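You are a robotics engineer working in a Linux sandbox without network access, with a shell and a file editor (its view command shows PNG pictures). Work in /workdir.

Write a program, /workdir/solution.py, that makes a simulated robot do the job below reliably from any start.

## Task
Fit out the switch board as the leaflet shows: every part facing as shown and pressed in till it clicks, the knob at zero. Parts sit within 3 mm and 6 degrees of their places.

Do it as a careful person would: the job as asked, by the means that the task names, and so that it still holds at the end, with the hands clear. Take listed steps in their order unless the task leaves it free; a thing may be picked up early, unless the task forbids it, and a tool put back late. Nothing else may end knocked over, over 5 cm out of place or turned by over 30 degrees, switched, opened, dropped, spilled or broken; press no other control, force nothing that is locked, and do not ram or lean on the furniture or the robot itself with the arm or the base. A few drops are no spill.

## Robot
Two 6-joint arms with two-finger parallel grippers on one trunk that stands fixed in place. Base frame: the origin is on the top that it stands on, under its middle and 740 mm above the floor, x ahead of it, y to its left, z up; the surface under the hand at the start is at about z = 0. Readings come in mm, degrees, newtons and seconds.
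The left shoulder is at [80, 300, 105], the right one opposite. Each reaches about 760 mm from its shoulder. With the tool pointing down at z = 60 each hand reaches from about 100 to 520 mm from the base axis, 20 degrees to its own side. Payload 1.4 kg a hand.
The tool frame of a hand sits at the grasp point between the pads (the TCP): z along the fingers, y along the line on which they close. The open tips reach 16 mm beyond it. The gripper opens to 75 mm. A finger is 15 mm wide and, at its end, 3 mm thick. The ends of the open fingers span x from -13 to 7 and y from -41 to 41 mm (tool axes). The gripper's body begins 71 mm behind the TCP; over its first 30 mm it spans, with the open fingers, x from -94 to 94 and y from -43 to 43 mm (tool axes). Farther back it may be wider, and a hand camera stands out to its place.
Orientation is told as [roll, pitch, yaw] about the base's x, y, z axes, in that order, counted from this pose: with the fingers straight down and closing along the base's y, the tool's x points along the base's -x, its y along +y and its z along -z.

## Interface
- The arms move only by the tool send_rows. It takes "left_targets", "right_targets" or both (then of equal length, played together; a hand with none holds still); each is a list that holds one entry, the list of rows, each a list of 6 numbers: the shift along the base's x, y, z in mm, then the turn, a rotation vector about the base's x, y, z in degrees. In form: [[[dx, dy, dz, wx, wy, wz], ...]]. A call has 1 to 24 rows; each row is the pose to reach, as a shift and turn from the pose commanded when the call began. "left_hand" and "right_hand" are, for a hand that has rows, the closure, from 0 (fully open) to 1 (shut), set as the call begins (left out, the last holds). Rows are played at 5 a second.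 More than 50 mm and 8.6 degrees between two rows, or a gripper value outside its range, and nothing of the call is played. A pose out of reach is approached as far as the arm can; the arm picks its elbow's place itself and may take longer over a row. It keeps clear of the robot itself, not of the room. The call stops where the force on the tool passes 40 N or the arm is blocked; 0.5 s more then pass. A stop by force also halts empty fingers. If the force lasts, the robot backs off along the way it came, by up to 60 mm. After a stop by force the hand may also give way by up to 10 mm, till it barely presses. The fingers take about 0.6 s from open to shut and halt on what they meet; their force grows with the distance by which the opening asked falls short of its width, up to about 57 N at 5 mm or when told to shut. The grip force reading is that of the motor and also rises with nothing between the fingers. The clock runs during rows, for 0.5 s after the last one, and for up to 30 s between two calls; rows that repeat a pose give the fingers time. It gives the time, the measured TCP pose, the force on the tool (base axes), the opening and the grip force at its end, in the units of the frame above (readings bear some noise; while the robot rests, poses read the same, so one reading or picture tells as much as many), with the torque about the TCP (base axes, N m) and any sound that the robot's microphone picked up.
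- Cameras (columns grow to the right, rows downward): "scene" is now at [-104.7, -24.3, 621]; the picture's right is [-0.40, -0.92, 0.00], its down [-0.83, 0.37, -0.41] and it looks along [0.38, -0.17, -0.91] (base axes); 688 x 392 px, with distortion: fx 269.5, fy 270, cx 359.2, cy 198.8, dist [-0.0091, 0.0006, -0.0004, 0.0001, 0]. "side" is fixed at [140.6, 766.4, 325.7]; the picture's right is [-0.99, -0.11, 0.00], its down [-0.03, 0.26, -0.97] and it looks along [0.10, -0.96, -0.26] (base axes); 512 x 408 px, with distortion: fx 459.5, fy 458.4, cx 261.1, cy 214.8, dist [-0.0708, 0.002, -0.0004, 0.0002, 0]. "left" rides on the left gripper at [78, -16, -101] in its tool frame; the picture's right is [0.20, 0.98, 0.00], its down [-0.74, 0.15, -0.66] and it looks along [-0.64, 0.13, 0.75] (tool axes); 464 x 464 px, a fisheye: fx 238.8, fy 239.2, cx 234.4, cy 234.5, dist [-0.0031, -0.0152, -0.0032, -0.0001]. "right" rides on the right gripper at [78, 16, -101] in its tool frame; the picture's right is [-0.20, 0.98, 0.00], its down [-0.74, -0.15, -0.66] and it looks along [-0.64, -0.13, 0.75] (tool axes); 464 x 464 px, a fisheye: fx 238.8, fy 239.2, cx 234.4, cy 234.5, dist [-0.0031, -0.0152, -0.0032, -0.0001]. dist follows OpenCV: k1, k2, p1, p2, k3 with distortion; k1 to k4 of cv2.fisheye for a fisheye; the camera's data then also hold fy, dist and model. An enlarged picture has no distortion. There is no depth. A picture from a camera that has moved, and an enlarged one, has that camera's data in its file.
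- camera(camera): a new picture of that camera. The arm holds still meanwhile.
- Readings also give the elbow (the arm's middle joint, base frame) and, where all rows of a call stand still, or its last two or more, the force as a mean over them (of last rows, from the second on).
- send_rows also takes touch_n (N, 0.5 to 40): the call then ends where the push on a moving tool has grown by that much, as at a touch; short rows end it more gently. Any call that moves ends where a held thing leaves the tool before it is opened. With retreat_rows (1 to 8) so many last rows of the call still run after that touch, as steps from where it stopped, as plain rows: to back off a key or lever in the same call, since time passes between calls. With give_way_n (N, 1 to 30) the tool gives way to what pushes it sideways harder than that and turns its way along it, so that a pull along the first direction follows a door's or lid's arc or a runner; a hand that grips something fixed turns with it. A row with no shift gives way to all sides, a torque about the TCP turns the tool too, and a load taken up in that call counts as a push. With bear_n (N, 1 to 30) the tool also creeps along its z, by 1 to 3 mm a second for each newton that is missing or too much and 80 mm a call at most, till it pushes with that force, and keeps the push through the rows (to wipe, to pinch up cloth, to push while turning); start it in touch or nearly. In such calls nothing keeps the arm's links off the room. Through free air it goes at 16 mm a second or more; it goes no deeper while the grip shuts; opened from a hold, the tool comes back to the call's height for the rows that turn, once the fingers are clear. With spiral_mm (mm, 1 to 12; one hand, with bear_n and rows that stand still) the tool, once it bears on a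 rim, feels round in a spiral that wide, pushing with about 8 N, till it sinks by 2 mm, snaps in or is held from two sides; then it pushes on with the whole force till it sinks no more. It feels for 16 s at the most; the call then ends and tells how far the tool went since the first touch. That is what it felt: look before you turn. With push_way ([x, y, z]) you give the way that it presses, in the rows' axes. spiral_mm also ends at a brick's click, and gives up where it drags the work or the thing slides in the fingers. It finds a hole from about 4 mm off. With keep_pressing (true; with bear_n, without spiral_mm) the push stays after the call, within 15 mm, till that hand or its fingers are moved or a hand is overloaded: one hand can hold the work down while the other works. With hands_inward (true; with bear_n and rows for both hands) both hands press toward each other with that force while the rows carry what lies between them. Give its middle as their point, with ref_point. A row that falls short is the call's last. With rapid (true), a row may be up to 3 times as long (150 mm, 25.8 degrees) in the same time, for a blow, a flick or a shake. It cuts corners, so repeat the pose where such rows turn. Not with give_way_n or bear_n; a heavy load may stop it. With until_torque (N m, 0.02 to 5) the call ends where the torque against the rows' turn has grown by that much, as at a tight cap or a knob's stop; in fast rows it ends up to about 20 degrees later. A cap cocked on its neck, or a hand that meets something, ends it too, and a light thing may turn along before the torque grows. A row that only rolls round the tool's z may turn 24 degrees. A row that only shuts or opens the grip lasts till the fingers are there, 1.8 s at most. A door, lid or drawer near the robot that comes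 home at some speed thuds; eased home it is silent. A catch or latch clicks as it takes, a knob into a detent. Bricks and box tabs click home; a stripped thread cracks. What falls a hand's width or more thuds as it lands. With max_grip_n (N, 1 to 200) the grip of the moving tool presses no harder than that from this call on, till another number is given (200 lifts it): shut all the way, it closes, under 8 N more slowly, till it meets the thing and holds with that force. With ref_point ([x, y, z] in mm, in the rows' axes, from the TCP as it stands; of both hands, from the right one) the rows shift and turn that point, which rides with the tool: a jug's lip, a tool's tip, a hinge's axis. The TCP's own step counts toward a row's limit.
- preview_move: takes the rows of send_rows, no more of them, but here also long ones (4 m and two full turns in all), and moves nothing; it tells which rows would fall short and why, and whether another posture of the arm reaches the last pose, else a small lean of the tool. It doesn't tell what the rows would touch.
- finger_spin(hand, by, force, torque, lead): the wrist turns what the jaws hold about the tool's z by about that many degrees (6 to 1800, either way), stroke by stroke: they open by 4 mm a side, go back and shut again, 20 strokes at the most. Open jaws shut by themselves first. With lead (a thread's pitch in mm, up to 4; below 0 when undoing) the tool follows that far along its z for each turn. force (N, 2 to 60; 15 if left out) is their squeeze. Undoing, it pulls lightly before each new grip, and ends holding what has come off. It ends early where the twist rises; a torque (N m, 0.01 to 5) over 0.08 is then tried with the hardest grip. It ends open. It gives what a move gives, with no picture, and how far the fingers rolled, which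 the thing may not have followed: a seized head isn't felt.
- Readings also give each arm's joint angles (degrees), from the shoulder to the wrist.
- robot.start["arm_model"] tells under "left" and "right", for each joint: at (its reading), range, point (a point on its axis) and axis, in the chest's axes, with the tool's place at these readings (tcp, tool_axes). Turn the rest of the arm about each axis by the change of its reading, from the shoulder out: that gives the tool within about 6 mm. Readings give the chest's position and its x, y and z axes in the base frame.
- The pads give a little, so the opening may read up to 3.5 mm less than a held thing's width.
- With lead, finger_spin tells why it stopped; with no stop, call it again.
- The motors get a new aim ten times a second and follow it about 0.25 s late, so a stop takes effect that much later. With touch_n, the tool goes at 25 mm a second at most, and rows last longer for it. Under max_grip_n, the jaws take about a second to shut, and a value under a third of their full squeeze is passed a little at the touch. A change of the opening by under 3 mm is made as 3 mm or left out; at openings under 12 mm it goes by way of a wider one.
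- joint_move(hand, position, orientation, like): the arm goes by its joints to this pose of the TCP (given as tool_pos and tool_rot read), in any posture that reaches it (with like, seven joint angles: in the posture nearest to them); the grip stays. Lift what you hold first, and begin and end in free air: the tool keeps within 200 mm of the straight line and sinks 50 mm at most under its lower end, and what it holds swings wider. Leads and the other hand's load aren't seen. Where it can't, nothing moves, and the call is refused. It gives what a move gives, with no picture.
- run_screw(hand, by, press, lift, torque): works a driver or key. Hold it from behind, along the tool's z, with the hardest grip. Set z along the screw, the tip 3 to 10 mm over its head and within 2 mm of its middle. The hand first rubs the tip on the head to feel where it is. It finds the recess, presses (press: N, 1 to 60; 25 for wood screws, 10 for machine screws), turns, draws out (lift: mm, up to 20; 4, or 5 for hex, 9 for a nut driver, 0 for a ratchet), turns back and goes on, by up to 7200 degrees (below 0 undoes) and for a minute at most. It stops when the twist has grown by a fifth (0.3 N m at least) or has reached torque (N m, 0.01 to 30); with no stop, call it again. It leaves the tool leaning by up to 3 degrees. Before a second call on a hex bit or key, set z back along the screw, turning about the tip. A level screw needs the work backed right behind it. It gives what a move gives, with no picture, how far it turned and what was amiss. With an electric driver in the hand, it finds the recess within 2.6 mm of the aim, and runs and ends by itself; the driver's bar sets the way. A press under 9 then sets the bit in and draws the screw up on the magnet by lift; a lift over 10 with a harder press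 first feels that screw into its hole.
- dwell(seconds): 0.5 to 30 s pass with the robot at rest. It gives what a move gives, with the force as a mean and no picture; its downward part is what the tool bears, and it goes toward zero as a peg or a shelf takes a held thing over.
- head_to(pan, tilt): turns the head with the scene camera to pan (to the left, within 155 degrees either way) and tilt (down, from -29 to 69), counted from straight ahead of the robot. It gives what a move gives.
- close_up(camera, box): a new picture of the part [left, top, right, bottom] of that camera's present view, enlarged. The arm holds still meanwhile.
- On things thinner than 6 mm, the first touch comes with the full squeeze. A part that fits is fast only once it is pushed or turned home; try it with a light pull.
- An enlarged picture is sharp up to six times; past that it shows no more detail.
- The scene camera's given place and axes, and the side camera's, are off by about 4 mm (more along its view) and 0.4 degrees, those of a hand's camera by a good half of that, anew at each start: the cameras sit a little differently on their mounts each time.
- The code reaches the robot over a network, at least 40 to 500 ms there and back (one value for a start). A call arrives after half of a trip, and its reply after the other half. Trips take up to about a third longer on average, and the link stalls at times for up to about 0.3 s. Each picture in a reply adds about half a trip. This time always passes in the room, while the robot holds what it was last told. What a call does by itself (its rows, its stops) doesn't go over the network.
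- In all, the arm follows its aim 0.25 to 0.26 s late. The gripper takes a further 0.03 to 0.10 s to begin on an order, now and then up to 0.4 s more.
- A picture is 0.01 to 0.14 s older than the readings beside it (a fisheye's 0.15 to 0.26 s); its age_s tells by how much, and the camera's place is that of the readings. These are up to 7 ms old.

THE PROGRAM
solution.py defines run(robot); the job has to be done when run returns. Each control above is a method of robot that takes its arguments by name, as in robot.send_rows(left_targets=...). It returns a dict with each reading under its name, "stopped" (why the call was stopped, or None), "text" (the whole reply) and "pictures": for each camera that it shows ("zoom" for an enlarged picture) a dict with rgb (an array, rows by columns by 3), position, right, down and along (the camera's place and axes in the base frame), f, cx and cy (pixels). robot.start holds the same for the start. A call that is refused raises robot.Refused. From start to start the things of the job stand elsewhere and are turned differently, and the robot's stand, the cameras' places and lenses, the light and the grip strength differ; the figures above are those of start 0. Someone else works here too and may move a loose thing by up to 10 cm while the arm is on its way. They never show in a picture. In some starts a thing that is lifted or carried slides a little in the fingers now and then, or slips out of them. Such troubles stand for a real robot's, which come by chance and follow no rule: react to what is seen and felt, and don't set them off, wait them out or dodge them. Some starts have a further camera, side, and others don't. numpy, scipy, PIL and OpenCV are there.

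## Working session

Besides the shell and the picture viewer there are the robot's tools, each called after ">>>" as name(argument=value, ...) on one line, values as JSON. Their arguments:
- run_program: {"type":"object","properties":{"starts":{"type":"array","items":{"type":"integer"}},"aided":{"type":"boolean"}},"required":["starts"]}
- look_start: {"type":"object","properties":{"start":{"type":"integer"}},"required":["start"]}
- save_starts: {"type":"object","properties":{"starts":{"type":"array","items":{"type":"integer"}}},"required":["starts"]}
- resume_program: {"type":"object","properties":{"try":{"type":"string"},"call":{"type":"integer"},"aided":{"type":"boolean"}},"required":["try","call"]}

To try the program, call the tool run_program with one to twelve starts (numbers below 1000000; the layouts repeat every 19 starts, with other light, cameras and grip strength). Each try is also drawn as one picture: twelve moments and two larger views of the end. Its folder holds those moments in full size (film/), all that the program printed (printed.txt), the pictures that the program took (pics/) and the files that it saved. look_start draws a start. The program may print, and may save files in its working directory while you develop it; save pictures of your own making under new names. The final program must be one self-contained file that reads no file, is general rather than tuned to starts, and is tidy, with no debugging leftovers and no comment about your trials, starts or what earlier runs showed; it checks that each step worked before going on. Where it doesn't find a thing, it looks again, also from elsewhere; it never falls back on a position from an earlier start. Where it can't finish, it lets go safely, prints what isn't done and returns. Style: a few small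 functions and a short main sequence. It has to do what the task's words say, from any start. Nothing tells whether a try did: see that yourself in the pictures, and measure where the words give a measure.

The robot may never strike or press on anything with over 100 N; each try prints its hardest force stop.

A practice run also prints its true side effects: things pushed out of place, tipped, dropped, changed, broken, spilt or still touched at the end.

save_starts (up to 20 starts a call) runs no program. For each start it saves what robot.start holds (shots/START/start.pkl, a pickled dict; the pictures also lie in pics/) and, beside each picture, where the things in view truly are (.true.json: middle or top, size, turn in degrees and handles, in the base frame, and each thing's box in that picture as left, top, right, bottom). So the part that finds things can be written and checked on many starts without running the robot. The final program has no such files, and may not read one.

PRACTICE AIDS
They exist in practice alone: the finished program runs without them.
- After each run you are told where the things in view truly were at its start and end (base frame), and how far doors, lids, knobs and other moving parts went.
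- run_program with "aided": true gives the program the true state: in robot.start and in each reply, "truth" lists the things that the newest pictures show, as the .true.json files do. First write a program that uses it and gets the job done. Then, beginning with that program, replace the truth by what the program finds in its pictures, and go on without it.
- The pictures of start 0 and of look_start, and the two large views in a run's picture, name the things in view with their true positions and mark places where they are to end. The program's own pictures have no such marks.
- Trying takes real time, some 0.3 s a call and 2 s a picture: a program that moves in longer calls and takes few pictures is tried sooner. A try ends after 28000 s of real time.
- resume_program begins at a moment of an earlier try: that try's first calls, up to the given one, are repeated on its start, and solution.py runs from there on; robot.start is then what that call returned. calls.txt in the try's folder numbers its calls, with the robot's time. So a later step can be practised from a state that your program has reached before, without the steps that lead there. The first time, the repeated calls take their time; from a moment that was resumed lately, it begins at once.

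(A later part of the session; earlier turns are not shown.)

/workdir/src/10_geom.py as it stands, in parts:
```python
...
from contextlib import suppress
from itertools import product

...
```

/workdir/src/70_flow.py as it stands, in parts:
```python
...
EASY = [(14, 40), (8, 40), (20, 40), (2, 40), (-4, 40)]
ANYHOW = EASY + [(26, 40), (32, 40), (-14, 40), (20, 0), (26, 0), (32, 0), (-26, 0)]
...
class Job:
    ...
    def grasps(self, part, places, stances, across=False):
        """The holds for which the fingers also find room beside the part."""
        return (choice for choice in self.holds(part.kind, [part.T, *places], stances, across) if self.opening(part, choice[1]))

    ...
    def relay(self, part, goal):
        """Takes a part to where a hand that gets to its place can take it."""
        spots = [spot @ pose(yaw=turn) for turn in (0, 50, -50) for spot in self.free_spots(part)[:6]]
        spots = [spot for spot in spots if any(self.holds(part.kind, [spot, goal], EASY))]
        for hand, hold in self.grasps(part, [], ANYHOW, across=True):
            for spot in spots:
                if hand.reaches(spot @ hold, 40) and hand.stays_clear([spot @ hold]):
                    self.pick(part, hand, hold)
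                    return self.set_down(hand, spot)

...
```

```bash
cd /workdir && cat src/40_kin.py src/50_hand.py src/60_job.py exp/trace.py
```

```text
# ---------------------------------------------------------------- kinematics

DOWN = np.diag([-1.0, 1, -1, 1])
JOINTS = [0, 1, 3, 4, 5, 6]
LEVER = np.array([1, 1, 1, 3.5, 3.5, 3.5])
ELBOW, LEAST_BEND = 2, 23.0


class Chain:
    """An arm's six joints, in degrees. The elbow is kept bent, since a stretched arm doesn't follow its aim."""

    def __init__(self, model, chest):
        self.q0, self.range = np.array(model["at"])[JOINTS], np.array(model["range"])[JOINTS]
        self.range[ELBOW, 0] = LEAST_BEND
        self.points, self.axes = np.array(model["point"])[JOINTS] + chest, unit(np.array(model["axis"])[JOINTS])
        self.tool = shift(*np.add(model["tcp"], chest))
        self.tool[:3, :3] = Rotation.from_matrix(np.array(model["tool_axes"]).T).as_matrix()

    def forward(self, q, slopes=False):
        T, axes, points = np.eye(4), [], []
        for R, axis, point in zip(Rotation.from_rotvec(self.axes * (q - self.q0)[:, None], degrees=True).as_matrix(), self.axes, self.points):
            axes.append(T[:3, :3] @ axis)
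            points.append(carry(T, point))
            T = T @ np.r_[np.c_[R, point - R @ point], [[0, 0, 0, 1]]]
        T = T @ self.tool
        return (T, np.c_[np.radians(np.cross(axes, T[:3, 3] - points)), axes].T) if slopes else T

    def inverse(self, target, q=None, margin=3.0):
        """The joint angles nearest to a tool pose, and by how much they miss it."""
        q = self.q0 if q is None else q
        for _ in range(40):
            T, J = self.forward(q, True)
            miss, J = step_to(T, target) * LEVER, J * LEVER[:, None]
            step = np.linalg.solve(J.T @ J + 0.01 * np.eye(6), J.T @ miss)
            was, q = q, np.clip(q + step * min(1, 25 / max(np.abs(step).max(), 1e-9)), self.range[:, 0] + margin, self.range[:, 1] - margin)
            if np.abs(q - was).max() < 0.003:
                break
        return q, norm(miss)


def read_pose(reply, side):
    roll, pitch, yaw = reply[side + "_tool_rot"]
    return pose(reply[side + "_tool_pos"], yaw, pitch, roll) @ DOWN


# ---------------------------------------------------------------- hands

SAG = np.array([0, 2.8, -2.3, 2.9, 0, 0])
CRUISE = 108.0
STIFFNESS = np.radians([85, 85, 85, 5.7, 5.7, 5.7]) * 1000


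def slack(mm, degrees):
    return np.array([mm] * 3 + [degrees] * 3, float)


def at_height(T, z):
    return shift(z=z - T[2, 3]) @ T


class Mishap(Exception):
    """A step that didn't work."""


class Lost(Mishap):
    """A thing isn't where it was last seen."""


class Hand:
    """An arm with its gripper and camera. Poses are true ones; sightings tell how the readings differ from them.

    A joint trails its aim by bias + drag when it moves up and by bias - drag when it moves down."""

    def __init__(self, robot, side):
        self.robot, self.side = robot, side
        self.chain = Chain(robot.start["arm_model"][side], robot.start["chest position"])
        self.bias, self.drag = np.array([0, -0.3, 0.23, -0.2, -0.12, 0.1]), np.array([0.43, 1.3, 1.05, 0.95, 1.0, 0.9])
        self.reading, self.sightings, self.weights, self.travelled = read_pose(robot.start, side), [], [], 0.0
        self.held, self.grip, self.grasped, self.clicks, self.parked = None, None, 0.0, 0, False
        self.note(robot.start)
        self.aim = self.q
        self.lens = View(robot.start["pictures"][side])
        self.lens.T = nominal = inv(self.reading) @ self.lens.T
        fingers = self.parts()[:2]
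        locate_camera(self.lens, fingers, fingers, slack(2, 0.2))
        fit(self.lens, slack(2, 0.2), {t: FIXED for t in fingers}, anchors={self.lens: nominal})

    def parts(self):
        return [Thing("finger", shift(y=self.width / 2)), Thing("thumb", shift(y=-self.width / 2)), Thing("palm", np.eye(4))]

    def note(self, reply):
        was, self.reading = self.reading, read_pose(reply, self.side)
        self.travelled += norm(step_to(was, self.reading) * LEVER)
        self.q = self.chain.inverse(self.reading, np.array(reply[self.side + "_joint angles"])[JOINTS], 0)[0]
        self.width, self.force = reply[self.side + "_width"], np.array(reply[self.side + "_wrist_force"])
        self.clicks += any(word in reply.get("text", "") for word in ("snap", "click"))

    def _traits(self, reading):
        q = self.chain.inverse(reading, self.q)[0]
        J = self.chain.forward(q, True)[1]
        return q, J, self.travelled, step_to(self.chain.forward(q), self.chain.forward(q + SAG))

    @staticmethod
    def _covariance(a, b):
        near = np.exp(-0.5 * np.sum(((a[0] - b[0]) / [50, 35, 35, 35, 40, 90]) ** 2))
        recent = np.exp(-abs(a[2] - b[2]) / 150 - 0.5 * np.sum(((a[0] - b[0]) / 25) ** 2))
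        return a[1] @ b[1].T + np.diag(slack(16, 1) * (1 + 0.5 * near + 0.08 * recent))

    def sighted(self, T):
        """Notes the present true pose. Of past sightings the latest are kept, and one for each posture."""
        here = self._traits(self.reading)
        older = [s for s in self.sightings[:-4] if all(np.abs(s[0][0] - later[0][0]).max() > 6 for later in self.sightings[-4:])]
        past = self.sightings = older[-30:] + self.sightings[-4:] + [(here, step_to(self.reading, T) - here[3])]
        K = np.block([[self._covariance(a, b) for b, _ in past] for a, _ in past]) + np.diag(np.tile(slack(0.02, 0.002), len(past)))
        self.weights = np.linalg.solve(K, np.concatenate([e for _, e in past])).reshape(-1, 6)

    def error(self, reading):
        """The step from a read pose to the true one, by a Gaussian process over the sightings."""
        here = self._traits(reading)
        return here[3] + sum(self._covariance(here, b) @ w for (b, _), w in zip(self.sightings, self.weights))

    @property
    def T(self):
        return moved(self.reading, self.error(self.reading))

    def as_read(self, T):
        reading = T
        for _ in range(3):
            reading = moved(reading, step_to(moved(reading, self.error(reading)), T))
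        return reading

    def send(self, aims, width=None, **options):
        """Plays joint aims; False if the robot stopped short."""
        rows, last, self.parked = [], self.aim, False
        for aim in np.clip(aims, self.chain.range[:, 0] + 1, self.chain.range[:, 1] - 1):
            n = parts_of(step_to(self.chain.forward(last), self.chain.forward(aim)), 44, 7.5)
            rows += [last + (aim - last) * (i + 1) / n for i in range(n)]
            last = aim
        if width is not None:
            options[self.side + "_hand"] = float(np.clip(1 - width / 75, 0, 1))
        for i in range(0, len(rows), 24):
            origin = self.chain.forward(self.aim)
            options[self.side + "_targets"] = [[step_to(origin, self.chain.forward(q)).round(3).tolist() for q in rows[i:i + 24]]]
            reply = self.robot.send_rows(**options)
            self.note(reply)
            self.aim = rows[i:i + 24][-1]
            short = reply["stopped"] or "out of reach" in reply["text"]
            if short or "bear_n" in options:
                self.relax()
            if self.held and self.width < self.grasped - 5:
                self.held.T, lost, self.held = self.T @ self.grip, self.held, None
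                raise Lost(f"the {lost.kind} slipped out of the fingers")
            if short:
                return False
        return True

    def relax(self):
        """Sets the robot's aim to where the arm is, which ends any push and makes the aim known again."""
        self.aim = self.q
        roll, pitch, yaw = Rotation.from_matrix((self.reading @ DOWN)[:3, :3]).as_euler("xyz", degrees=True)
        with suppress(self.robot.Refused):
            self.note(self.robot.joint_move(hand=self.side, position=self.reading[:3, 3].tolist(), orientation=[roll, pitch, yaw],
                                            like=np.insert(self.q, 2, 0).tolist()))

    def follow(self, joints, width=None):
        """Leads the joints through these angles, aiming past each by what its friction holds back."""
        joints = np.array([self.q, *joints])
        way = np.sign(np.gradient(joints, axis=0)) * (np.ptp(joints, axis=0) > 0.2)
        aims = joints + self.bias + way * self.drag
        if not self.send([*aims, aims[-1]], width):
            raise Mishap(f"the {self.side} arm was stopped on its way")

    def move(self, *targets, pace=40.0, width=None):
        """Moves the tool along straight lines, pace mm at a time."""
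        joints, start = [self.q], self.reading
        for target in map(self.as_read, targets):
            step = step_to(start, target)
            n = parts_of(step, pace, 7)
            for i in range(n):
                joints.append(self.chain.inverse(moved(start, step * (i + 1) / n), joints[-1])[0])
            start = target
        self.follow(joints[1:], width)

    def rise(self):
        if self.T[2, 3] < CRUISE - 8:
            self.move(at_height(self.T, CRUISE), pace=15)

    def travel(self, T, width=None):
        """Goes up, and then by the joints to above a pose."""
        self.rise()
        start, end = self.q, self.chain.inverse(self.as_read(at_height(T, max(CRUISE, T[2, 3]))))[0]
        floor = min(self.reading[2, 3], self.chain.forward(end)[2, 3])
        joints = np.linspace(start, end, int(np.abs((end - start) / [6, 6, 6, 8, 8, 9]).max()) + 2)[1:]
        self.follow([self.chain.inverse(at_height(U, max(floor, U[2, 3])), q)[0] for q in joints for U in [self.chain.forward(q)]], width)

    def park(self):
        if not self.parked:
            way = 1 if self.side == "left" else -1
            self.travel(pose((210, 490 * way, 170), 20 * way) @ DOWN)
            self.parked = True

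    def reaches(self, T, bend=0):
        """Whether the tool gets to a pose and to above it, with room for a run-up and the elbow bent by that much."""
        q, miss = self.chain.inverse(self.as_read(T), margin=6)
        if miss < 0.5:
            q, miss = self.chain.inverse(self.as_read(shift(z=45) @ T), q, margin=5)
        return miss < 0.5 and q[ELBOW] > bend

    def stays_clear(self, poses):
        """Whether the robot lets the tool go to each of these poses in turn, and a little way round them."""
        path, q = [], self.aim
        for T in map(self.as_read, poses):
            was, q = q, self.chain.inverse(at_height(T, CRUISE))[0]
            path += [self.chain.forward(between) for between in np.linspace(was, q, 6)[1:]]
            path += [shift(x, y, 8) @ T for x, y in ((12, 0), (0, 12), (-12, 0), (0, -12))] + [self.chain.forward(q)]
        rows = [step_to(self.chain.forward(self.aim), T).round(2).tolist() for T in path]
        return "would meet" not in self.robot.preview_move(**{self.side + "_targets": [rows]})["text"]

    def settle(self, T):
        """Comes to a pose with a short run-up of every joint, from above and in the sense in which the tool sinks."""
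        goal = self.as_read(T)
        q = self.chain.inverse(goal, self.q)[0]
        sinking = np.linalg.solve(self.chain.forward(q, True)[1], [0, 0, -1, 0, 0, 0])
        way = np.r_[1, np.sign(sinking[1:4]), 1, 1]
        aim = q + self.bias + way * self.drag
        run_up = way * (2 * self.drag + np.r_[1, np.clip(np.abs(sinking[1:4]) * 12, 1, 2.5), 1.3, 1.3])
        if not self.send([aim - k * run_up for k in (1, 1, 1, 0.6, 0.4, 0.2, 0, 0)]):
            raise Mishap(f"the {self.side} arm was stopped on its way")
        short = np.clip(q - self.q, -1, 1)
        self.bias, self.drag = self.bias + 0.35 * short, self.drag + 0.15 * way * short

    def push(self, T, point, newtons):
        """Aims so that this point of the tool, stopped at pose T, bears straight down with about that force."""
        q = self.chain.inverse(self.as_read(T), self.q)[0]
        force = np.array([0, 0, -newtons])
        J = self.chain.forward(q, True)[1]
        give = (np.degrees(J[:3].T @ force) + J[3:].T @ np.cross(T[:3, :3] @ point, force)) / STIFFNESS
        aim = q + self.bias + give + np.clip(give, -self.drag, self.drag)
        return self.send([self.aim + (aim - self.aim) * k for k in (0.25, 0.5, 0.75, 1, 1, 1)])

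    def jaws(self, width):
        self.send([self.aim] * 4, width)

    def picture(self, centre=None, half=80):
        """A view through the hand's camera, enlarged about a point of the tool if one is given; posed in the tool's axes."""
        if centre is None:
            view = View(self.robot.camera(camera=self.side)["pictures"][self.side])
        else:
            u, v = self.lens.project(centre)
            view = View(self.robot.close_up(camera=self.side, box=[u - half, v - half, u + half, v + half])["pictures"]["zoom"])
        view.T = self.lens.T
        riders = self.parts() + ([Thing(self.held.kind, self.grip)] if self.held else [])
        view.riders = [Thing(t.kind, inv(view.T) @ t.T) for t in riders]
        return view


# ---------------------------------------------------------------- seeing with a hand

ON_THE_TABLE = np.array([1.0, 1.0, 0.2, 0.1, 0.1, 1.5])
PAD, TIP = np.array([-2.5, 0, 10]), np.array([2.0, 0, 16])
ROUND = ("carrier", "knob")


def look(hand, things, target=None):
    """Finds the hand's true pose, and refines those of the things, from a picture."""
    view, things = hand.picture(), [t for t in things if t is not hand.held]
    view.T = guess = hand.T @ view.T
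    room = slack(5, 2) if hand.sightings else slack(8, 3)
    match = locate_camera(view, things, things, room)
    before = [t.T for t in things]
    fit(view, room, {t: ON_THE_TABLE for t in things}, anchors={view: guess})
    for thing, T in zip(things, before):
        thing.T = thing.T if thing.match > 0.35 else T
    if target and target.match < 0.55:
        other = target.placed(target.T)
        rest = [t for t in things if t is not target]
        locate_thing(view, other, rest, np.array([6, 6, 0.1, 0.02, 0.02, 0.02]))
        fit(view, FIXED, {other: LEVEL}, rest)
        if other.match > max(0.5, target.match):
            target.T, target.match = other.T, other.match
    if match > 0.3:
        hand.sighted(view.T @ inv(hand.lens.T))
    return view


def squared(kind, grip):
    """A held part's pose in the tool as flat pads leave it: midway between them and square to them."""
    across = grip[1, :3] * [1, 1, 0] if kind in ROUND else np.round(grip[1, :3])
    square = moved(grip, np.r_[0, 0, 0, np.degrees(np.cross(grip[:3, :3] @ unit(across), [0, 1, 0]))])
    square[1, 3] = 0
    return square


def examine(hand, things):
    """Finds from a close view how the held part sits in the fingers, and refines the hand's pose."""
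    view, things = hand.picture(None if hand.held.kind == "cover" else np.array([0, 0, 18])), [t for t in things if t is not hand.held]
    around = [t.placed(inv(hand.T) @ t.T) for t in things]
    view.riders, guesses = view.riders[:-1], []
    for swing in (0, 10, -10, 20, -20):
        part = Thing(hand.held.kind, shift(*PAD) @ pose(pitch=swing) @ shift(*-PAD) @ hand.grip)
        locate_thing(view, part, around, slack(3, 1))
        fit(view, FIXED, {part: np.array([4, 0.7, 4, 1, 5, 1])}, around, (6, 5, 4, 3, 2, 2), {part: squared(part.kind, part.T)})
        guesses.append(part)
        if part.match > 0.55:
            break
    part = max(guesses, key=lambda t: t.match)
    hand.grip = part.T
    view.riders[3:] = [Thing(part.kind, inv(view.T) @ part.T)]
    view.T = hand.T @ view.T
    fit(view, slack(0.5, 0.2), {t: FIXED for t in things}, reaches=(4, 3, 2, 2))
    hand.sighted(view.T @ inv(hand.lens.T))
    return view, part


def tool_at(T, point, turn, tilt):
    """The tool's pose with a point of its own at the origin of T, leaning by tilt toward its camera."""
    return T @ pose((0, 0, 0), turn, -tilt) @ DOWN @ shift(*-point)


import pickle
np.set_printoptions(precision=2,suppress=True,linewidth=190)
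SHOTS=[]; OWN={}
def _th(things): 
    return [(t.kind,t.T,t.own and OWN.setdefault(id(t.own),(t.own,dict(rows=t.own.rows,bodies=t.own.bodies)))[1]) for t in things]
def _jpg(d):
    return dict(d,rgb=cv2.imencode('.jpg',np.asarray(d['rgb']),[cv2.IMWRITE_JPEG_QUALITY,95,cv2.IMWRITE_JPEG_SAMPLING_FACTOR,cv2.IMWRITE_JPEG_SAMPLING_FACTOR_444])[1])
_look,_examine,_select=look,examine,select
def look(hand,things,*a,**k):
    T0=hand.T; v=_look(hand,things,*a,**k); things=[t for t in things if t is not hand.held]
    print('    #%d look'%len(SHOTS),round(total_match(things),2),step_to(T0,hand.T))
    SHOTS.append(('look',_jpg(v.data),v.T,_th(things),[(t.kind,t.T) for t in v.riders],None)); return v
def examine(hand,things,*a,**k):
    T0,g0=hand.T,hand.grip; v,p=_examine(hand,things,*a,**k); things=[t for t in things if t is not hand.held]
    print('    #%d examine'%len(SHOTS),round(p.match,2),step_to(g0,hand.grip),'cam',step_to(T0,hand.T)[:3],'sq',step_to(squared(p.kind,hand.grip),hand.grip)[[1,3,5]])
    SHOTS.append(('exam',_jpg(v.data),v.T,_th(things),[(t.kind,t.T) for t in v.riders[:3]],(p.kind,v.T@inv(hand.lens.T)@p.T))); return v,p
def select(seen,wanted):
    f=_select(seen,wanted); print('  SELECT',' '.join('%s:%.2f'%(t.kind[:3],s) for s,t,_ in seen if t in f),'| missing',list(Counter(wanted)-Counter(t.kind for t in f)),
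      '| rest',sorted([(round(float(s),2),t.kind) for s,t,_ in seen if all(norm(t.T[:2,3]-o.T[:2,3])>12 for o in f)])[::-1][:3]); return f
_note=Hand.note
def note(self,r):
    _note(self,r); Hand.t=r.get('t',0)
    for l in r.get('text','').split('\n'):
        if l and not l.startswith(('left_','right_','t:','chest','head pan','left joints','right joints','stops so far')): print('   >>',r['t'],l)
Hand.note=note
def _wrap(cls,name,before=None,after=None):
    f=getattr(cls,name)
    def g(self,*a,**k):
        if before: before(self,*a,**k)
        r=f(self,*a,**k)
        if after: after(self,r,*a,**k)
        return r
    setattr(cls,name,g)
import sys
_wrap(Job,'miss',after=lambda s,r,h,g,t: print('   %s'%sys._getframe(2).f_code.co_name,r,t and (t.kind,round(t.match,2),t.seen)))
_wrap(Job,'fit_part',lambda s,*a: print('PART',*a,'t',Hand.t))
_wrap(Job,'pick',lambda s,p,h,hold: print('  pick',h.side,round(lean_of(hold@DOWN)),round(yaw_of(hold)),p.T[:3,3],'opening',s.opening(p,hold)))
_wrap(Job,'set_down',lambda s,h,T: print('  relay',T[:2,3]))
_wrap(Job,'press',lambda s,*a: s.clicks or print('  press'))
_wrap(Job,'lies_in',after=lambda s,r,h,p,seat: print('   lies',r,step_to(s.box.T@seat,p.T)))
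_wrap(Job,'bear_down',after=lambda s,r,h,T,p: print('   clicks',r,h.side,round(lean_of(T@DOWN)),h.force))
_wrap(Job,'survey',after=lambda s,r: print('  SURVEY',Hand.t,' '.join('%s(%.0f,%.0f,%.0f;%.0f)'%(t.kind[:3],*t.T[:3,3],yaw_of(t.T)) for t in s.things)))
_wrap(Hand,'push',after=lambda s,r,T,p,n: n and print('   push',n,r,step_to(s.T,T)[:3],s.force))
_wrap(Hand,'jaws',after=lambda s,r,w: w==0 and s.width>1 and print('   width',s.width))
_wrap(Hand,'stays_clear',after=lambda s,r,p: r or print('  NOT CLEAR',s.side))
_wrap(Hand,'relax',lambda s: print('   relax',s.force))
_init=Mishap.__init__
def _mi(self,*a): _init(self,*a); print('MISHAP',Hand.t,*a)
Mishap.__init__=_mi
_run=run
def run(robot):
    try: _run(robot)
    finally:
        pickle.dump(SHOTS,open('shots.pkl','wb')); print('END',Hand.t); print(' '*3300+'.')
```

```bash
cd /workdir && python3 - <<'E'
import re
p='src/70_flow.py'; s=open(p).read()
s=s.replace("""        for hand, hold in self.grasps(part, [], ANYHOW, across=True):
            for spot in spots:""","""        for hand, hold in chain(self.grasps(part, [], EASY), self.grasps(part, [], ANYHOW, across=True)):
            for spot in spots:""")
open(p,'w').write(s)
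p='src/10_geom.py'; s=open(p).read()
s=s.replace("from itertools import product","from itertools import chain, product")
open(p,'w').write(s)
E
./build.sh exp/trace.py && cat /tmp/plan2.py | head -60; timeout 550 python3 /tmp/plan2.py 2>&1 | cut -c1-220 | tail -25
```

```text
import sys,time; sys.path.insert(0,'/workdir')
from dev import *
import core as C,pickle
np.set_printoptions(precision=0,suppress=True,linewidth=200)
class R: pass
C.Hand.park=lambda s:setattr(s,'parked',True); C.Hand.stays_clear=lambda s,p:True; C.SAG=C.SAG*1.3
def pick(s,p,h,hold):
    h.parked=False; s.h,s.hold,s.p=h,hold,p; t=np.degrees(np.arcsin((hold@C.DOWN)[2,0])); out.append(f'{h.side[0]}{t:.0f}'+('x' if abs(hold[1,1])<.5 and p.kind not in C.ROUND else '')+(f'@{hold[0,3]:.0f}' if p.kind=='cover' else ''))
def set_down(s,h,T): s.p.T=T; out.append(f'>({T[0,3]:.0f},{T[1,3]:.0f},{C.yaw_of(T):.0f})>')
C.Job.pick=pick; C.Job.set_down=set_down
for L in eval(sys.argv[1]):
    r=R(); r.start=pickle.load(open(f'/workdir/shots/{L}/start.pkl','rb')); j=C.Job(r); t0=time.time()
    th=truth_things(C,L); j.box=box=[t for t in th if t.kind=='box'][0]; out=[]
    f=lambda k:[t for t in th if t.kind==k][0].T
    j.things=th+[C.Thing('tray',C.at_height(f('cover')@C.shift(0,20),0)),C.Thing('tray',C.at_height(f('carrier')@C.shift(0,80),0))]
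    for kind,c,rr in C.LEAFLET:
        p=min((t for t in j.things if t.kind==kind),key=lambda t:C.norm(t.T[:2,3]-box.T[:2,3])); out.append(' '+kind[:2]+':')
        try: j.fetch(p,box.T@C.shift(c*C.PITCH,rr*C.ROW,C.HANDLING[kind].seat))
        except C.Mishap as e: out.append('FAIL')
        j.things.remove(p)
    print(L,round(time.time()-t0),''.join(out),flush=True)
Traceback (most recent call last):
  File "/tmp/plan2.py", line 11, in <module>
    for L in eval(sys.argv[1]):
                  ~~~~~~~~^^^
IndexError: list index out of range
```

```bash
cd /workdir && timeout 570 python3 /tmp/plan2.py "[2,10,6,17,18,0,13,12]" 2>&1 | cut -c1-260 | tail -25
```

```text
2 37  sw:l14 sw:l14 sw:l14 sw:l20 sw:l14>(120,-105,-49)>r14 so:r14 re:r8 ge:r14 pi:r14 fu:r14 co:r14@-41 ca:r14 kn:r32>(120,-105,-49)>r14 la:r14
10 8  sw:r14 sw:r14 sw:l14>(120,-105,-92)>r14 sw:l14>(120,-105,-92)>r14 sw:l14>(120,-105,-92)>r14 so:l14>(120,-105,-92)>r14 re:r14 ge:r14 pi:r20 fu:r14 co:r8@10 ca:r14 kn:r14 la:r14
6 13  sw:l20 sw:l14>(170,0,-89)>r14 sw:l14>(170,0,-89)>r14 sw:l14>(170,0,-89)>r14 sw:l14>(170,0,-89)>r14 so:l14>(170,0,-89)>r14 re:r20 ge:l20 pi:l14 fu:l14 co:r2@17 ca:l14 kn:r14 la:r14
17 13  sw:l20 sw:l14>(170,0,-90)>r14 sw:l14>(170,0,-90)>r14 sw:l14>(170,0,-90)>r14 sw:l14>(170,0,-90)>r14 so:l14>(170,0,-90)>r14 re:r20 ge:l20 pi:l14 fu:l14 co:r14@19 ca:l14 kn:r14 la:r14
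18 10  sw:l14 sw:l14 sw:l20 sw:l14>(170,0,-84)>r14 sw:l14>(170,0,-84)>r14 so:l14 re:l14>(170,0,-84)>r14 ge:l14 pi:l14 fu:l14 co:r2@17 ca:l14 kn:r14 la:r14
0 9  sw:l14 sw:l20 sw:l14>(145,-35,-93)>r14 sw:l14>(145,-35,-93)>r14 sw:l14>(145,-35,-93)>r14 so:l20 re:r14 ge:l14 pi:l14 fu:l14 co:r2@17 ca:r14 kn:r14 la:r14
13 9  sw:l14 sw:l20 sw:l14>(170,0,-90)>r14 sw:l14>(170,0,-90)>r14 sw:l14>(170,0,-90)>r14 so:l20 re:r20 ge:l14 pi:l14 fu:l14 co:r-4@16 ca:l14 kn:r14 la:r14
12 9  sw:l14 sw:l14 sw:l20 sw:l14>(170,0,-103)>r14 sw:l14 so:l14 re:l14>(170,0,-103)>r14 ge:l14 pi:l14 fu:l14 co:r14@19 ca:l14 kn:r14 la:l14
```

>>> run_program(starts=[192,200,196,207,208,190,203,202,193,201,204,191])

```text
start 192: the program ran to its end; ended at 1161 s after 824 calls; force stops 0; side effects: none; picture: runs/018_start192/film.png
truly, at the start (base frame, mm): surface box middle [385.0, -76.0, 19.0], turned -49.0 degrees; switch module middle [182.0, 228.0, 23.0], turned -45.0 degrees; switch module middle [213.0, 197.0, 23.0], turned -45.0 degrees; switch module middle [244.0, 166.0, 23.0], turned -45.0 degrees; switch module middle [275.0, 135.0, 23.0], turned -45.0 degrees; switch module middle [306.0, 104.0, 23.0], turned -45.0 degrees; fan regulator module middle [218.0, 78.0, 26.0], turned -45.0 degrees; socket module middle [131.0, 166.0, 21.0], turned -45.0 degrees; fuse module middle [98.0, 86.0, 21.0], turned -45.0 degrees; pilot lamp module middle [67.0, 117.0, 22.0], turned -45.0 degrees; geyser switch module middle [175.0, 122.0, 23.0], turned -45.0 degrees; cover plate middle [568.0, -304.0, 28.0], turned -39.0 degrees; regulator knob middle [643.0, -213.0, 13.0], turned -39.0 degrees; fuse carrier middle [131.0, 53.0, 21.0], turned -45.0 degrees; night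 lamp middle [180.0, 4.0, 32.0], turned -45.0 degrees; cover plate tray middle [580.0, -289.0, 12.0], turned -39.0 degrees
truly, at the end (base frame, mm): surface box middle [374.0, -65.0, 19.0], turned -46.0 degrees; switch module middle [389.0, -129.0, 33.0], turned -46.0 degrees; switch module middle [406.0, -49.0, 33.0], turned -46.0 degrees; switch module middle [391.0, -33.0, 33.0], turned -46.0 degrees; switch module middle [375.0, -17.0, 33.0], turned -46.0 degrees; switch module middle [359.0, -1.0, 33.0], turned -46.0 degrees; fan regulator module middle [430.0, -74.0, 36.0], turned -46.0 degrees; socket module middle [365.0, -105.0, 31.0], turned -46.0 degrees; fuse module middle [311.0, -48.0, 31.0], turned -46.0 degrees; pilot lamp module middle [326.0, -64.0, 32.0], turned -46.0 degrees; geyser switch module middle [342.0, -80.0, 33.0], turned -46.0 degrees; cover plate middle [374.0, -65.0, 42.0], turned -46.0 degrees; regulator knob middle [430.0, -74.0, 56.0], turned -46.0 degrees; fuse carrier middle [311.0, -48.0, 48.0], turned -49.0 degrees; night lamp middle [365.0, -105.0, 58.0], turned -46.0 degrees; module tray middle [188.0, 110.0, 11.0], turned -45.0 degrees
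                                                                                                                                                                                                                                                                                                                                                                                                                                                                                                                                                                                                                                                                                                                                                                                                                                                                                                                                                                                                                                                                                                                                                                                                                                                                                                                                                                                                                                                                                                                                                                                                                                                                                                                                                                                                                                                                                                                                                                                                                                                                                                                                                                                                                                                                                                                                                                                                                                                                                                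                                                                                                  .

start 200: the program ran to its end; ended at 1030 s after 826 calls; force stops 0; side effects: none; picture: runs/018_start200/film.png
truly, at the start (base frame, mm): surface box middle [319.0, -191.0, 19.0], turned -92.0 degrees; switch module middle [390.0, 183.0, 23.0], turned -90.0 degrees; switch module middle [390.0, 139.0, 23.0], turned -90.0 degrees; switch module middle [390.0, 95.0, 23.0], turned -90.0 degrees; switch module middle [390.0, 51.0, 23.0], turned -90.0 degrees; switch module middle [390.0, 7.0, 23.0], turned -90.0 degrees; fan regulator module middle [310.0, 51.0, 26.0], turned -90.0 degrees; socket module middle [310.0, 175.0, 21.0], turned -90.0 degrees; fuse module middle [230.0, 141.0, 21.0], turned -90.0 degrees; pilot lamp module middle [230.0, 185.0, 22.0], turned -90.0 degrees; geyser switch module middle [310.0, 113.0, 23.0], turned -90.0 degrees; cover plate middle [288.0, -486.0, 28.0], turned -84.0 degrees; regulator knob middle [406.0, -472.0, 13.0], turned -84.0 degrees; fuse carrier middle [230.0, 95.0, 21.0], turned -90.0 degrees; night lamp middle [230.0, 25.0, 32.0], turned -90.0 degrees; switch board leaflet middle [581.0, -178.0, 133.0], turned -88.0 degrees
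truly, at the end (base frame, mm): surface box middle [320.0, -192.0, 19.0], turned -92.0 degrees; switch module middle [284.0, -247.0, 33.0], turned -92.0 degrees; switch module middle [354.0, -204.0, 33.0], turned -92.0 degrees; switch module middle [354.0, -182.0, 33.0], turned -92.0 degrees; switch module middle [355.0, -159.0, 33.0], turned -92.0 degrees; switch module middle [356.0, -137.0, 33.0], turned -92.0 degrees; fan regulator module middle [352.0, -238.0, 36.0], turned -92.0 degrees; socket module middle [285.0, -213.0, 31.0], turned -92.0 degrees; fuse module middle [288.0, -134.0, 31.0], turned -93.0 degrees; pilot lamp module middle [287.0, -157.0, 32.0], turned -92.0 degrees; geyser switch module middle [286.0, -179.0, 33.0], turned -92.0 degrees; cover plate middle [320.0, -192.0, 42.0], turned -92.0 degrees; regulator knob middle [352.0, -238.0, 56.0], turned -92.0 degrees; fuse carrier middle [288.0, -134.0, 48.0], turned -91.0 degrees; night lamp middle [285.0, -213.0, 58.0], turned -93.0 degrees; cover plate tray middle [308.0, -483.0, 12.0], turned -84.0 degrees
                                                                                                                                                                                                                                                                                                                                                                                                                                                                                                                                                                                                                                                                                                                                                                                                                                                                                                                                                                                                                                                                                                                                                                                                                                                                                                                                                 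                                                                                                                                                                                                                                                                                                                                                                                                                                                                                                                                                                                                                                                                                                                                                                                                                                                                                                                                                                                                                                                                                                                                                                                                                                                 .

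start 196: the program ran to its end; ended at 1195 s after 905 calls; force stops 0; side effects: none; picture: runs/018_start196/film.png
truly, at the start (base frame, mm): surface box middle [374.0, -118.0, 19.0], turned -89.0 degrees; switch module middle [445.0, 235.0, 23.0], turned -90.0 degrees; switch module middle [445.0, 191.0, 23.0], turned -90.0 degrees; switch module middle [445.0, 147.0, 23.0], turned -90.0 degrees; switch module middle [445.0, 103.0, 23.0], turned -90.0 degrees; switch module middle [445.0, 59.0, 23.0], turned -90.0 degrees; fan regulator module middle [365.0, 103.0, 26.0], turned -90.0 degrees; socket module middle [365.0, 227.0, 21.0], turned -90.0 degrees; fuse module middle [285.0, 193.0, 21.0], turned -90.0 degrees; pilot lamp module middle [285.0, 237.0, 22.0], turned -90.0 degrees; geyser switch module middle [365.0, 165.0, 23.0], turned -90.0 degrees; cover plate middle [325.0, -388.0, 28.0], turned -85.0 degrees; regulator knob middle [443.0, -378.0, 13.0], turned -85.0 degrees; fuse carrier middle [285.0, 147.0, 21.0], turned -90.0 degrees; night lamp middle [285.0, 77.0, 32.0], turned -90.0 degrees; cover plate tray middle [345.0, -386.0, 12.0], turned -85.0 degrees
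truly, at the end (base frame, mm): surface box middle [375.0, -118.0, 19.0], turned -88.0 degrees; switch module middle [342.0, -175.0, 33.0], turned -88.0 degrees; switch module middle [409.0, -128.0, 33.0], turned -88.0 degrees; switch module middle [408.0, -106.0, 33.0], turned -88.0 degrees; switch module middle [408.0, -83.0, 33.0], turned -88.0 degrees; switch module middle [407.0, -61.0, 33.0], turned -88.0 degrees; fan regulator module middle [410.0, -162.0, 36.0], turned -88.0 degrees; socket module middle [341.0, -142.0, 31.0], turned -88.0 degrees; fuse module middle [339.0, -63.0, 31.0], turned -88.0 degrees; pilot lamp module middle [340.0, -85.0, 32.0], turned -88.0 degrees; geyser switch module middle [340.0, -108.0, 33.0], turned -88.0 degrees; cover plate middle [375.0, -118.0, 42.0], turned -88.0 degrees; regulator knob middle [410.0, -162.0, 56.0], turned -88.0 degrees; fuse carrier middle [339.0, -63.0, 48.0], turned -90.0 degrees; night lamp middle [341.0, -142.0, 58.0], turned -89.0 degrees; cover plate tray middle [345.0, -386.0, 12.0], turned -85.0 degrees
                                                                                                                                                                                                                                                                                                                                                                                                                                                                                                                                                                                                                                                                                                                                                                                                                                                                                                                                                                                                                                                                                                                                                                                                                                                                                                                                                      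                                                                                                                                                                                                                                                                                                                                                                                                                                                                                                                                                                                                                                                                                                                                                                                                                                                                                                                                                                                                                                                                                                                                                                                                                                            .

start 207: the program ran to its end; ended at 1099 s after 789 calls; force stops 0; side effects: none; picture: runs/018_start207/film.png
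truly, at the start (base frame, mm): surface box middle [360.0, -122.0, 19.0], turned -90.0 degrees; switch module middle [440.0, 233.0, 23.0], turned -90.0 degrees; switch module middle [440.0, 189.0, 23.0], turned -90.0 degrees; switch module middle [440.0, 145.0, 23.0], turned -90.0 degrees; switch module middle [440.0, 101.0, 23.0], turned -90.0 degrees; switch module middle [440.0, 57.0, 23.0], turned -90.0 degrees; fan regulator module middle [360.0, 101.0, 26.0], turned -90.0 degrees; socket module middle [360.0, 225.0, 21.0], turned -90.0 degrees; fuse module middle [280.0, 191.0, 21.0], turned -90.0 degrees; pilot lamp module middle [280.0, 235.0, 22.0], turned -90.0 degrees; geyser switch module middle [360.0, 163.0, 23.0], turned -90.0 degrees; cover plate middle [338.0, -424.0, 28.0], turned -97.0 degrees; regulator knob middle [455.0, -437.0, 13.0], turned -97.0 degrees; fuse carrier middle [280.0, 145.0, 21.0], turned -90.0 degrees; night lamp middle [280.0, 75.0, 32.0], turned -90.0 degrees; cover plate tray middle [358.0, -426.0, 12.0], turned -97.0 degrees
truly, at the end (base frame, mm): surface box middle [361.0, -122.0, 19.0], turned -90.0 degrees; switch module middle [327.0, -178.0, 33.0], turned -90.0 degrees; switch module middle [395.0, -133.0, 33.0], turned -90.0 degrees; switch module middle [395.0, -111.0, 33.0], turned -90.0 degrees; switch module middle [395.0, -88.0, 33.0], turned -90.0 degrees; switch module middle [395.0, -66.0, 33.0], turned -90.0 degrees; fan regulator module middle [395.0, -167.0, 36.0], turned -90.0 degrees; socket module middle [327.0, -144.0, 31.0], turned -90.0 degrees; fuse module middle [327.0, -66.0, 31.0], turned -90.0 degrees; pilot lamp module middle [327.0, -88.0, 32.0], turned -90.0 degrees; geyser switch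 module middle [327.0, -111.0, 33.0], turned -90.0 degrees; cover plate middle [361.0, -122.0, 42.0], turned -90.0 degrees; regulator knob middle [395.0, -167.0, 56.0], turned -89.0 degrees; fuse carrier middle [327.0, -66.0, 48.0], turned -90.0 degrees; night lamp middle [327.0, -144.0, 58.0], turned -90.0 degrees; cover plate tray middle [358.0, -426.0, 12.0], turned -97.0 degrees
                                                                                                                                                                                                                                                                                                                                                                                                                                                                                                                                                                                                                                                                                                                                                                                                                                                                                                                                                                                                                                                                                                                                                                                                                                                                                                                                                                                                                                                                                                                                                                                                                                                                                                                                                                                                                                                                                                                                                                                                                                                                                              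                                                                                                                                                                                                                                                                                                                                                                                                                                                                                                    .

start 208: the program ran to its end; ended at 968 s after 725 calls; force stops 0; side effects: none; picture: runs/018_start208/film.png
truly, at the start (base frame, mm): surface box middle [381.0, -61.0, 19.0], turned -84.0 degrees; switch module middle [440.0, 283.0, 23.0], turned -90.0 degrees; switch module middle [440.0, 239.0, 23.0], turned -90.0 degrees; switch module middle [440.0, 195.0, 23.0], turned -90.0 degrees; switch module middle [440.0, 151.0, 23.0], turned -90.0 degrees; switch module middle [440.0, 107.0, 23.0], turned -90.0 degrees; fan regulator module middle [360.0, 151.0, 26.0], turned -90.0 degrees; socket module middle [360.0, 275.0, 21.0], turned -90.0 degrees; fuse module middle [280.0, 241.0, 21.0], turned -90.0 degrees; pilot lamp module middle [280.0, 285.0, 22.0], turned -90.0 degrees; geyser switch module middle [360.0, 213.0, 23.0], turned -90.0 degrees; cover plate middle [325.0, -362.0, 28.0], turned -77.0 degrees; regulator knob middle [440.0, -334.0, 13.0], turned -77.0 degrees; fuse carrier middle [280.0, 195.0, 21.0], turned -90.0 degrees; night lamp middle [280.0, 125.0, 32.0], turned -90.0 degrees; cover plate tray middle [345.0, -357.0, 12.0], turned -77.0 degrees
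truly, at the end (base frame, mm): surface box middle [382.0, -60.0, 19.0], turned -84.0 degrees; switch module middle [354.0, -120.0, 33.0], turned -84.0 degrees; switch module middle [417.0, -68.0, 33.0], turned -84.0 degrees; switch module middle [415.0, -46.0, 33.0], turned -84.0 degrees; switch module middle [412.0, -23.0, 33.0], turned -84.0 degrees; switch module middle [410.0, -1.0, 33.0], turned -84.0 degrees; fan regulator module middle [420.0, -102.0, 36.0], turned -85.0 degrees; socket module middle [351.0, -86.0, 31.0], turned -84.0 degrees; fuse module middle [343.0, -8.0, 31.0], turned -85.0 degrees; pilot lamp module middle [345.0, -30.0, 32.0], turned -84.0 degrees; geyser switch module middle [347.0, -53.0, 33.0], turned -84.0 degrees; cover plate middle [382.0, -60.0, 42.0], turned -84.0 degrees; regulator knob middle [420.0, -102.0, 56.0], turned -85.0 degrees; fuse carrier middle [343.0, -8.0, 48.0], turned -86.0 degrees; night lamp middle [351.0, -86.0, 58.0], turned -84.0 degrees; cover plate tray middle [345.0, -357.0, 12.0], turned -77.0 degrees
                                                                                                                                                                                                                                                                                                                                                                                                                                                                                                                                                                                                                                                                                                                                                                                                                                                                                                                                                                                                                                                                                                                                                                                                                                                                                                                                                                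                                                                                                                                                                                                                                                                                                                                                                                                                                                                                                                                                                                                                                                                                                                                                                                                                                                                                                                                                                                                                                                                                                                                                                                                                                  .

start 190: the program ran to its end; ended at 993 s after 734 calls; force stops 0; side effects: none; picture: runs/018_start190/film.png
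truly, at the start (base frame, mm): surface box middle [304.0, -138.0, 19.0], turned -93.0 degrees; switch module middle [390.0, 233.0, 23.0], turned -90.0 degrees; switch module middle [390.0, 189.0, 23.0], turned -90.0 degrees; switch module middle [390.0, 145.0, 23.0], turned -90.0 degrees; switch module middle [390.0, 101.0, 23.0], turned -90.0 degrees; switch module middle [390.0, 57.0, 23.0], turned -90.0 degrees; fan regulator module middle [310.0, 101.0, 26.0], turned -90.0 degrees; socket module middle [310.0, 225.0, 21.0], turned -90.0 degrees; fuse module middle [230.0, 191.0, 21.0], turned -90.0 degrees; pilot lamp module middle [230.0, 235.0, 22.0], turned -90.0 degrees; geyser switch module middle [310.0, 163.0, 23.0], turned -90.0 degrees; cover plate middle [290.0, -394.0, 28.0], turned -86.0 degrees; regulator knob middle [408.0, -386.0, 13.0], turned -86.0 degrees; fuse carrier middle [230.0, 145.0, 21.0], turned -90.0 degrees; night lamp middle [230.0, 75.0, 32.0], turned -90.0 degrees; cover plate tray middle [310.0, -392.0, 12.0], turned -86.0 degrees
truly, at the end (base frame, mm): surface box middle [304.0, -139.0, 19.0], turned -93.0 degrees; switch module middle [267.0, -194.0, 33.0], turned -93.0 degrees; switch module middle [338.0, -152.0, 33.0], turned -93.0 degrees; switch module middle [339.0, -130.0, 33.0], turned -93.0 degrees; switch module middle [340.0, -107.0, 33.0], turned -93.0 degrees; switch module middle [341.0, -85.0, 33.0], turned -93.0 degrees; fan regulator module middle [336.0, -186.0, 36.0], turned -93.0 degrees; socket module middle [269.0, -160.0, 31.0], turned -93.0 degrees; fuse module middle [273.0, -82.0, 31.0], turned -93.0 degrees; pilot lamp module middle [272.0, -104.0, 32.0], turned -93.0 degrees; geyser switch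 module middle [271.0, -126.0, 33.0], turned -93.0 degrees; cover plate middle [304.0, -139.0, 42.0], turned -93.0 degrees; regulator knob middle [336.0, -186.0, 56.0], turned -93.0 degrees; fuse carrier middle [273.0, -82.0, 48.0], turned -92.0 degrees; night lamp middle [269.0, -160.0, 58.0], turned -93.0 degrees; cover plate tray middle [310.0, -392.0, 12.0], turned -86.0 degrees
                                                                                                                                                                                                                                                                                                                                                                                                                                                                                                                                                                                                                                                                                                                                                                                                                                                                                                                                                                                                                                                                                                                                                                                                                                                                                                                                                                                                                                                                                                                                                                                                                                                                                                                                                                                                                                                                                                                                                                                                                                                                                              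                                                                                                                                                                                                                                                                                                                                                                                                                                                                                                    .

start 203: the program ran to its end; ended at 1473 s after 285 calls; force stops 0; side effects: sb box on the floor; sb switch4 is still touched; picture: runs/018_start203/film.png
truly, at the start (base frame, mm): surface box middle [340.0, -120.0, 19.0], turned -90.0 degrees; switch module middle [440.0, 233.0, 23.0], turned -90.0 degrees; switch module middle [440.0, 189.0, 23.0], turned -90.0 degrees; switch module middle [440.0, 145.0, 23.0], turned -90.0 degrees; switch module middle [440.0, 101.0, 23.0], turned -90.0 degrees; switch module middle [440.0, 57.0, 23.0], turned -90.0 degrees; fan regulator module middle [360.0, 101.0, 26.0], turned -90.0 degrees; socket module middle [360.0, 225.0, 21.0], turned -90.0 degrees; fuse module middle [280.0, 191.0, 21.0], turned -90.0 degrees; pilot lamp module middle [280.0, 235.0, 22.0], turned -90.0 degrees; geyser switch module middle [360.0, 163.0, 23.0], turned -90.0 degrees; cover plate middle [347.0, -391.0, 28.0], turned -80.0 degrees; regulator knob middle [464.0, -371.0, 13.0], turned -80.0 degrees; fuse carrier middle [280.0, 145.0, 21.0], turned -90.0 degrees; night lamp middle [280.0, 75.0, 32.0], turned -90.0 degrees; cover plate tray middle [367.0, -388.0, 12.0], turned -80.0 degrees
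truly, at the end (base frame, mm): surface box middle [200.0, 899.0, -721.0], turned -21.0 degrees; switch module middle [357.0, 180.0, 15.0], turned 170.0 degrees; switch module middle [329.0, 188.0, 24.0], turned 170.0 degrees; switch module middle [305.0, 193.0, 24.0], turned 169.0 degrees; switch module middle [304.0, 98.0, 15.0], turned -98.0 degrees; switch module middle [218.0, 502.0, 99.0], turned 22.0 degrees; fan regulator module middle [223.0, 8.0, 26.0], turned -85.0 degrees; socket module middle [230.0, 201.0, 21.0], turned -35.0 degrees; fuse module middle [162.0, 160.0, 21.0], turned -102.0 degrees; pilot lamp module middle [171.0, 201.0, 22.0], turned -101.0 degrees; geyser switch module middle [206.0, 39.0, 23.0], turned -85.0 degrees; cover plate middle [347.0, -391.0, 28.0], turned -80.0 degrees; regulator knob middle [464.0, -371.0, 13.0], turned -80.0 degrees; fuse carrier middle [154.0, 119.0, 21.0], turned -101.0 degrees; night lamp middle [139.0, 50.0, 32.0], turned -63.0 degrees; cover plate tray middle [367.0, -388.0, 12.0], turned -80.0 degrees
                                                                                                                                                                                                                                                                                                                                                                                                                                                                                                                                                                                                                                                                                                                                                                                                                                                                                                                                                                                                                                                                                                                                                                                                                                                                                                                                                               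                                                                                                                                                                                                                                                                                                                                                                                                                                                                                                                                                                                                                                                                                                                                                                                                                                                                                                                                                                                                                                                                                                                                                                                                                                   .

start 202: the program ran to its end; ended at 953 s after 726 calls; force stops 0; side effects: none; picture: runs/018_start202/film.png
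truly, at the start (base frame, mm): surface box middle [369.0, -48.0, 19.0], turned -103.0 degrees; switch module middle [449.0, 334.0, 23.0], turned -91.0 degrees; switch module middle [448.0, 290.0, 23.0], turned -91.0 degrees; switch module middle [448.0, 246.0, 23.0], turned -91.0 degrees; switch module middle [447.0, 202.0, 23.0], turned -91.0 degrees; switch module middle [447.0, 158.0, 23.0], turned -91.0 degrees; fan regulator module middle [367.0, 203.0, 26.0], turned -91.0 degrees; socket module middle [369.0, 327.0, 21.0], turned -91.0 degrees; fuse module middle [288.0, 294.0, 21.0], turned -91.0 degrees; pilot lamp module middle [289.0, 338.0, 22.0], turned -91.0 degrees; geyser switch module middle [368.0, 265.0, 23.0], turned -91.0 degrees; cover plate middle [320.0, -321.0, 28.0], turned -96.0 degrees; regulator knob middle [438.0, -333.0, 13.0], turned -96.0 degrees; fuse carrier middle [288.0, 248.0, 21.0], turned -91.0 degrees; night lamp middle [287.0, 178.0, 32.0], turned -91.0 degrees; module tray middle [368.0, 247.0, 11.0], turned -91.0 degrees
truly, at the end (base frame, mm): surface box middle [369.0, -49.0, 19.0], turned -103.0 degrees; switch module middle [323.0, -95.0, 33.0], turned -103.0 degrees; switch module middle [400.0, -67.0, 33.0], turned -103.0 degrees; switch module middle [405.0, -45.0, 33.0], turned -103.0 degrees; switch module middle [410.0, -24.0, 33.0], turned -103.0 degrees; switch module middle [415.0, -2.0, 33.0], turned -103.0 degrees; fan regulator module middle [392.0, -100.0, 36.0], turned -103.0 degrees; socket module middle [331.0, -63.0, 31.0], turned -104.0 degrees; fuse module middle [349.0, 14.0, 31.0], turned -103.0 degrees; pilot lamp module middle [344.0, -8.0, 32.0], turned -103.0 degrees; geyser switch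 module middle [339.0, -30.0, 33.0], turned -103.0 degrees; cover plate middle [369.0, -49.0, 42.0], turned -103.0 degrees; regulator knob middle [392.0, -100.0, 56.0], turned -103.0 degrees; fuse carrier middle [349.0, 14.0, 48.0], turned -103.0 degrees; night lamp middle [331.0, -63.0, 58.0], turned -103.0 degrees; cover plate tray middle [340.0, -323.0, 12.0], turned -96.0 degrees
                                                                                                                                                                                                                                                                                                                                                                                                                                                                                                                                                                                                                                                                                                                                                                                                                                                                                                                                                                                                                                                                                                                                                                                                                                                                                                                                                                                                                                                                                                                                                                                                                                                                                                                                                                                                                                                                                                                                                                                                                                                                                             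                                                                                                                                                                                                                                                                                                                                                                                                                                                                                                     .

start 193: the program ran to its end; ended at 766 s after 564 calls; force stops 0; side effects: none; picture: runs/018_start193/film.png
truly, at the start (base frame, mm): surface box middle [356.0, 5.0, 19.0], turned -90.0 degrees; switch module middle [440.0, 383.0, 23.0], turned -90.0 degrees; switch module middle [440.0, 339.0, 23.0], turned -90.0 degrees; switch module middle [440.0, 295.0, 23.0], turned -90.0 degrees; switch module middle [440.0, 251.0, 23.0], turned -90.0 degrees; switch module middle [440.0, 207.0, 23.0], turned -90.0 degrees; fan regulator module middle [360.0, 251.0, 26.0], turned -90.0 degrees; socket module middle [360.0, 375.0, 21.0], turned -90.0 degrees; fuse module middle [280.0, 341.0, 21.0], turned -90.0 degrees; pilot lamp module middle [280.0, 385.0, 22.0], turned -90.0 degrees; geyser switch module middle [360.0, 313.0, 23.0], turned -90.0 degrees; cover plate middle [342.0, -269.0, 28.0], turned -91.0 degrees; regulator knob middle [460.0, -271.0, 13.0], turned -91.0 degrees; fuse carrier middle [280.0, 295.0, 21.0], turned -90.0 degrees; night lamp middle [280.0, 225.0, 32.0], turned -90.0 degrees; module tray middle [360.0, 295.0, 11.0], turned -90.0 degrees
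truly, at the end (base frame, mm): surface box middle [355.0, 6.0, 19.0], turned -90.0 degrees; switch module middle [322.0, -50.0, 33.0], turned -90.0 degrees; switch module middle [389.0, -5.0, 33.0], turned -90.0 degrees; switch module middle [389.0, 18.0, 33.0], turned -90.0 degrees; switch module middle [389.0, 40.0, 33.0], turned -90.0 degrees; switch module middle [389.0, 63.0, 33.0], turned -90.0 degrees; fan regulator module middle [389.0, -38.0, 36.0], turned -90.0 degrees; socket module middle [321.0, -16.0, 31.0], turned -90.0 degrees; fuse module middle [321.0, 63.0, 31.0], turned -89.0 degrees; pilot lamp module middle [321.0, 40.0, 32.0], turned -90.0 degrees; geyser switch module middle [321.0, 18.0, 33.0], turned -90.0 degrees; cover plate middle [355.0, 6.0, 42.0], turned -90.0 degrees; regulator knob middle [389.0, -38.0, 56.0], turned -89.0 degrees; fuse carrier middle [321.0, 63.0, 48.0], turned -89.0 degrees; night lamp middle [321.0, -16.0, 58.0], turned -89.0 degrees; module tray middle [360.0, 295.0, 11.0], turned -90.0 degrees
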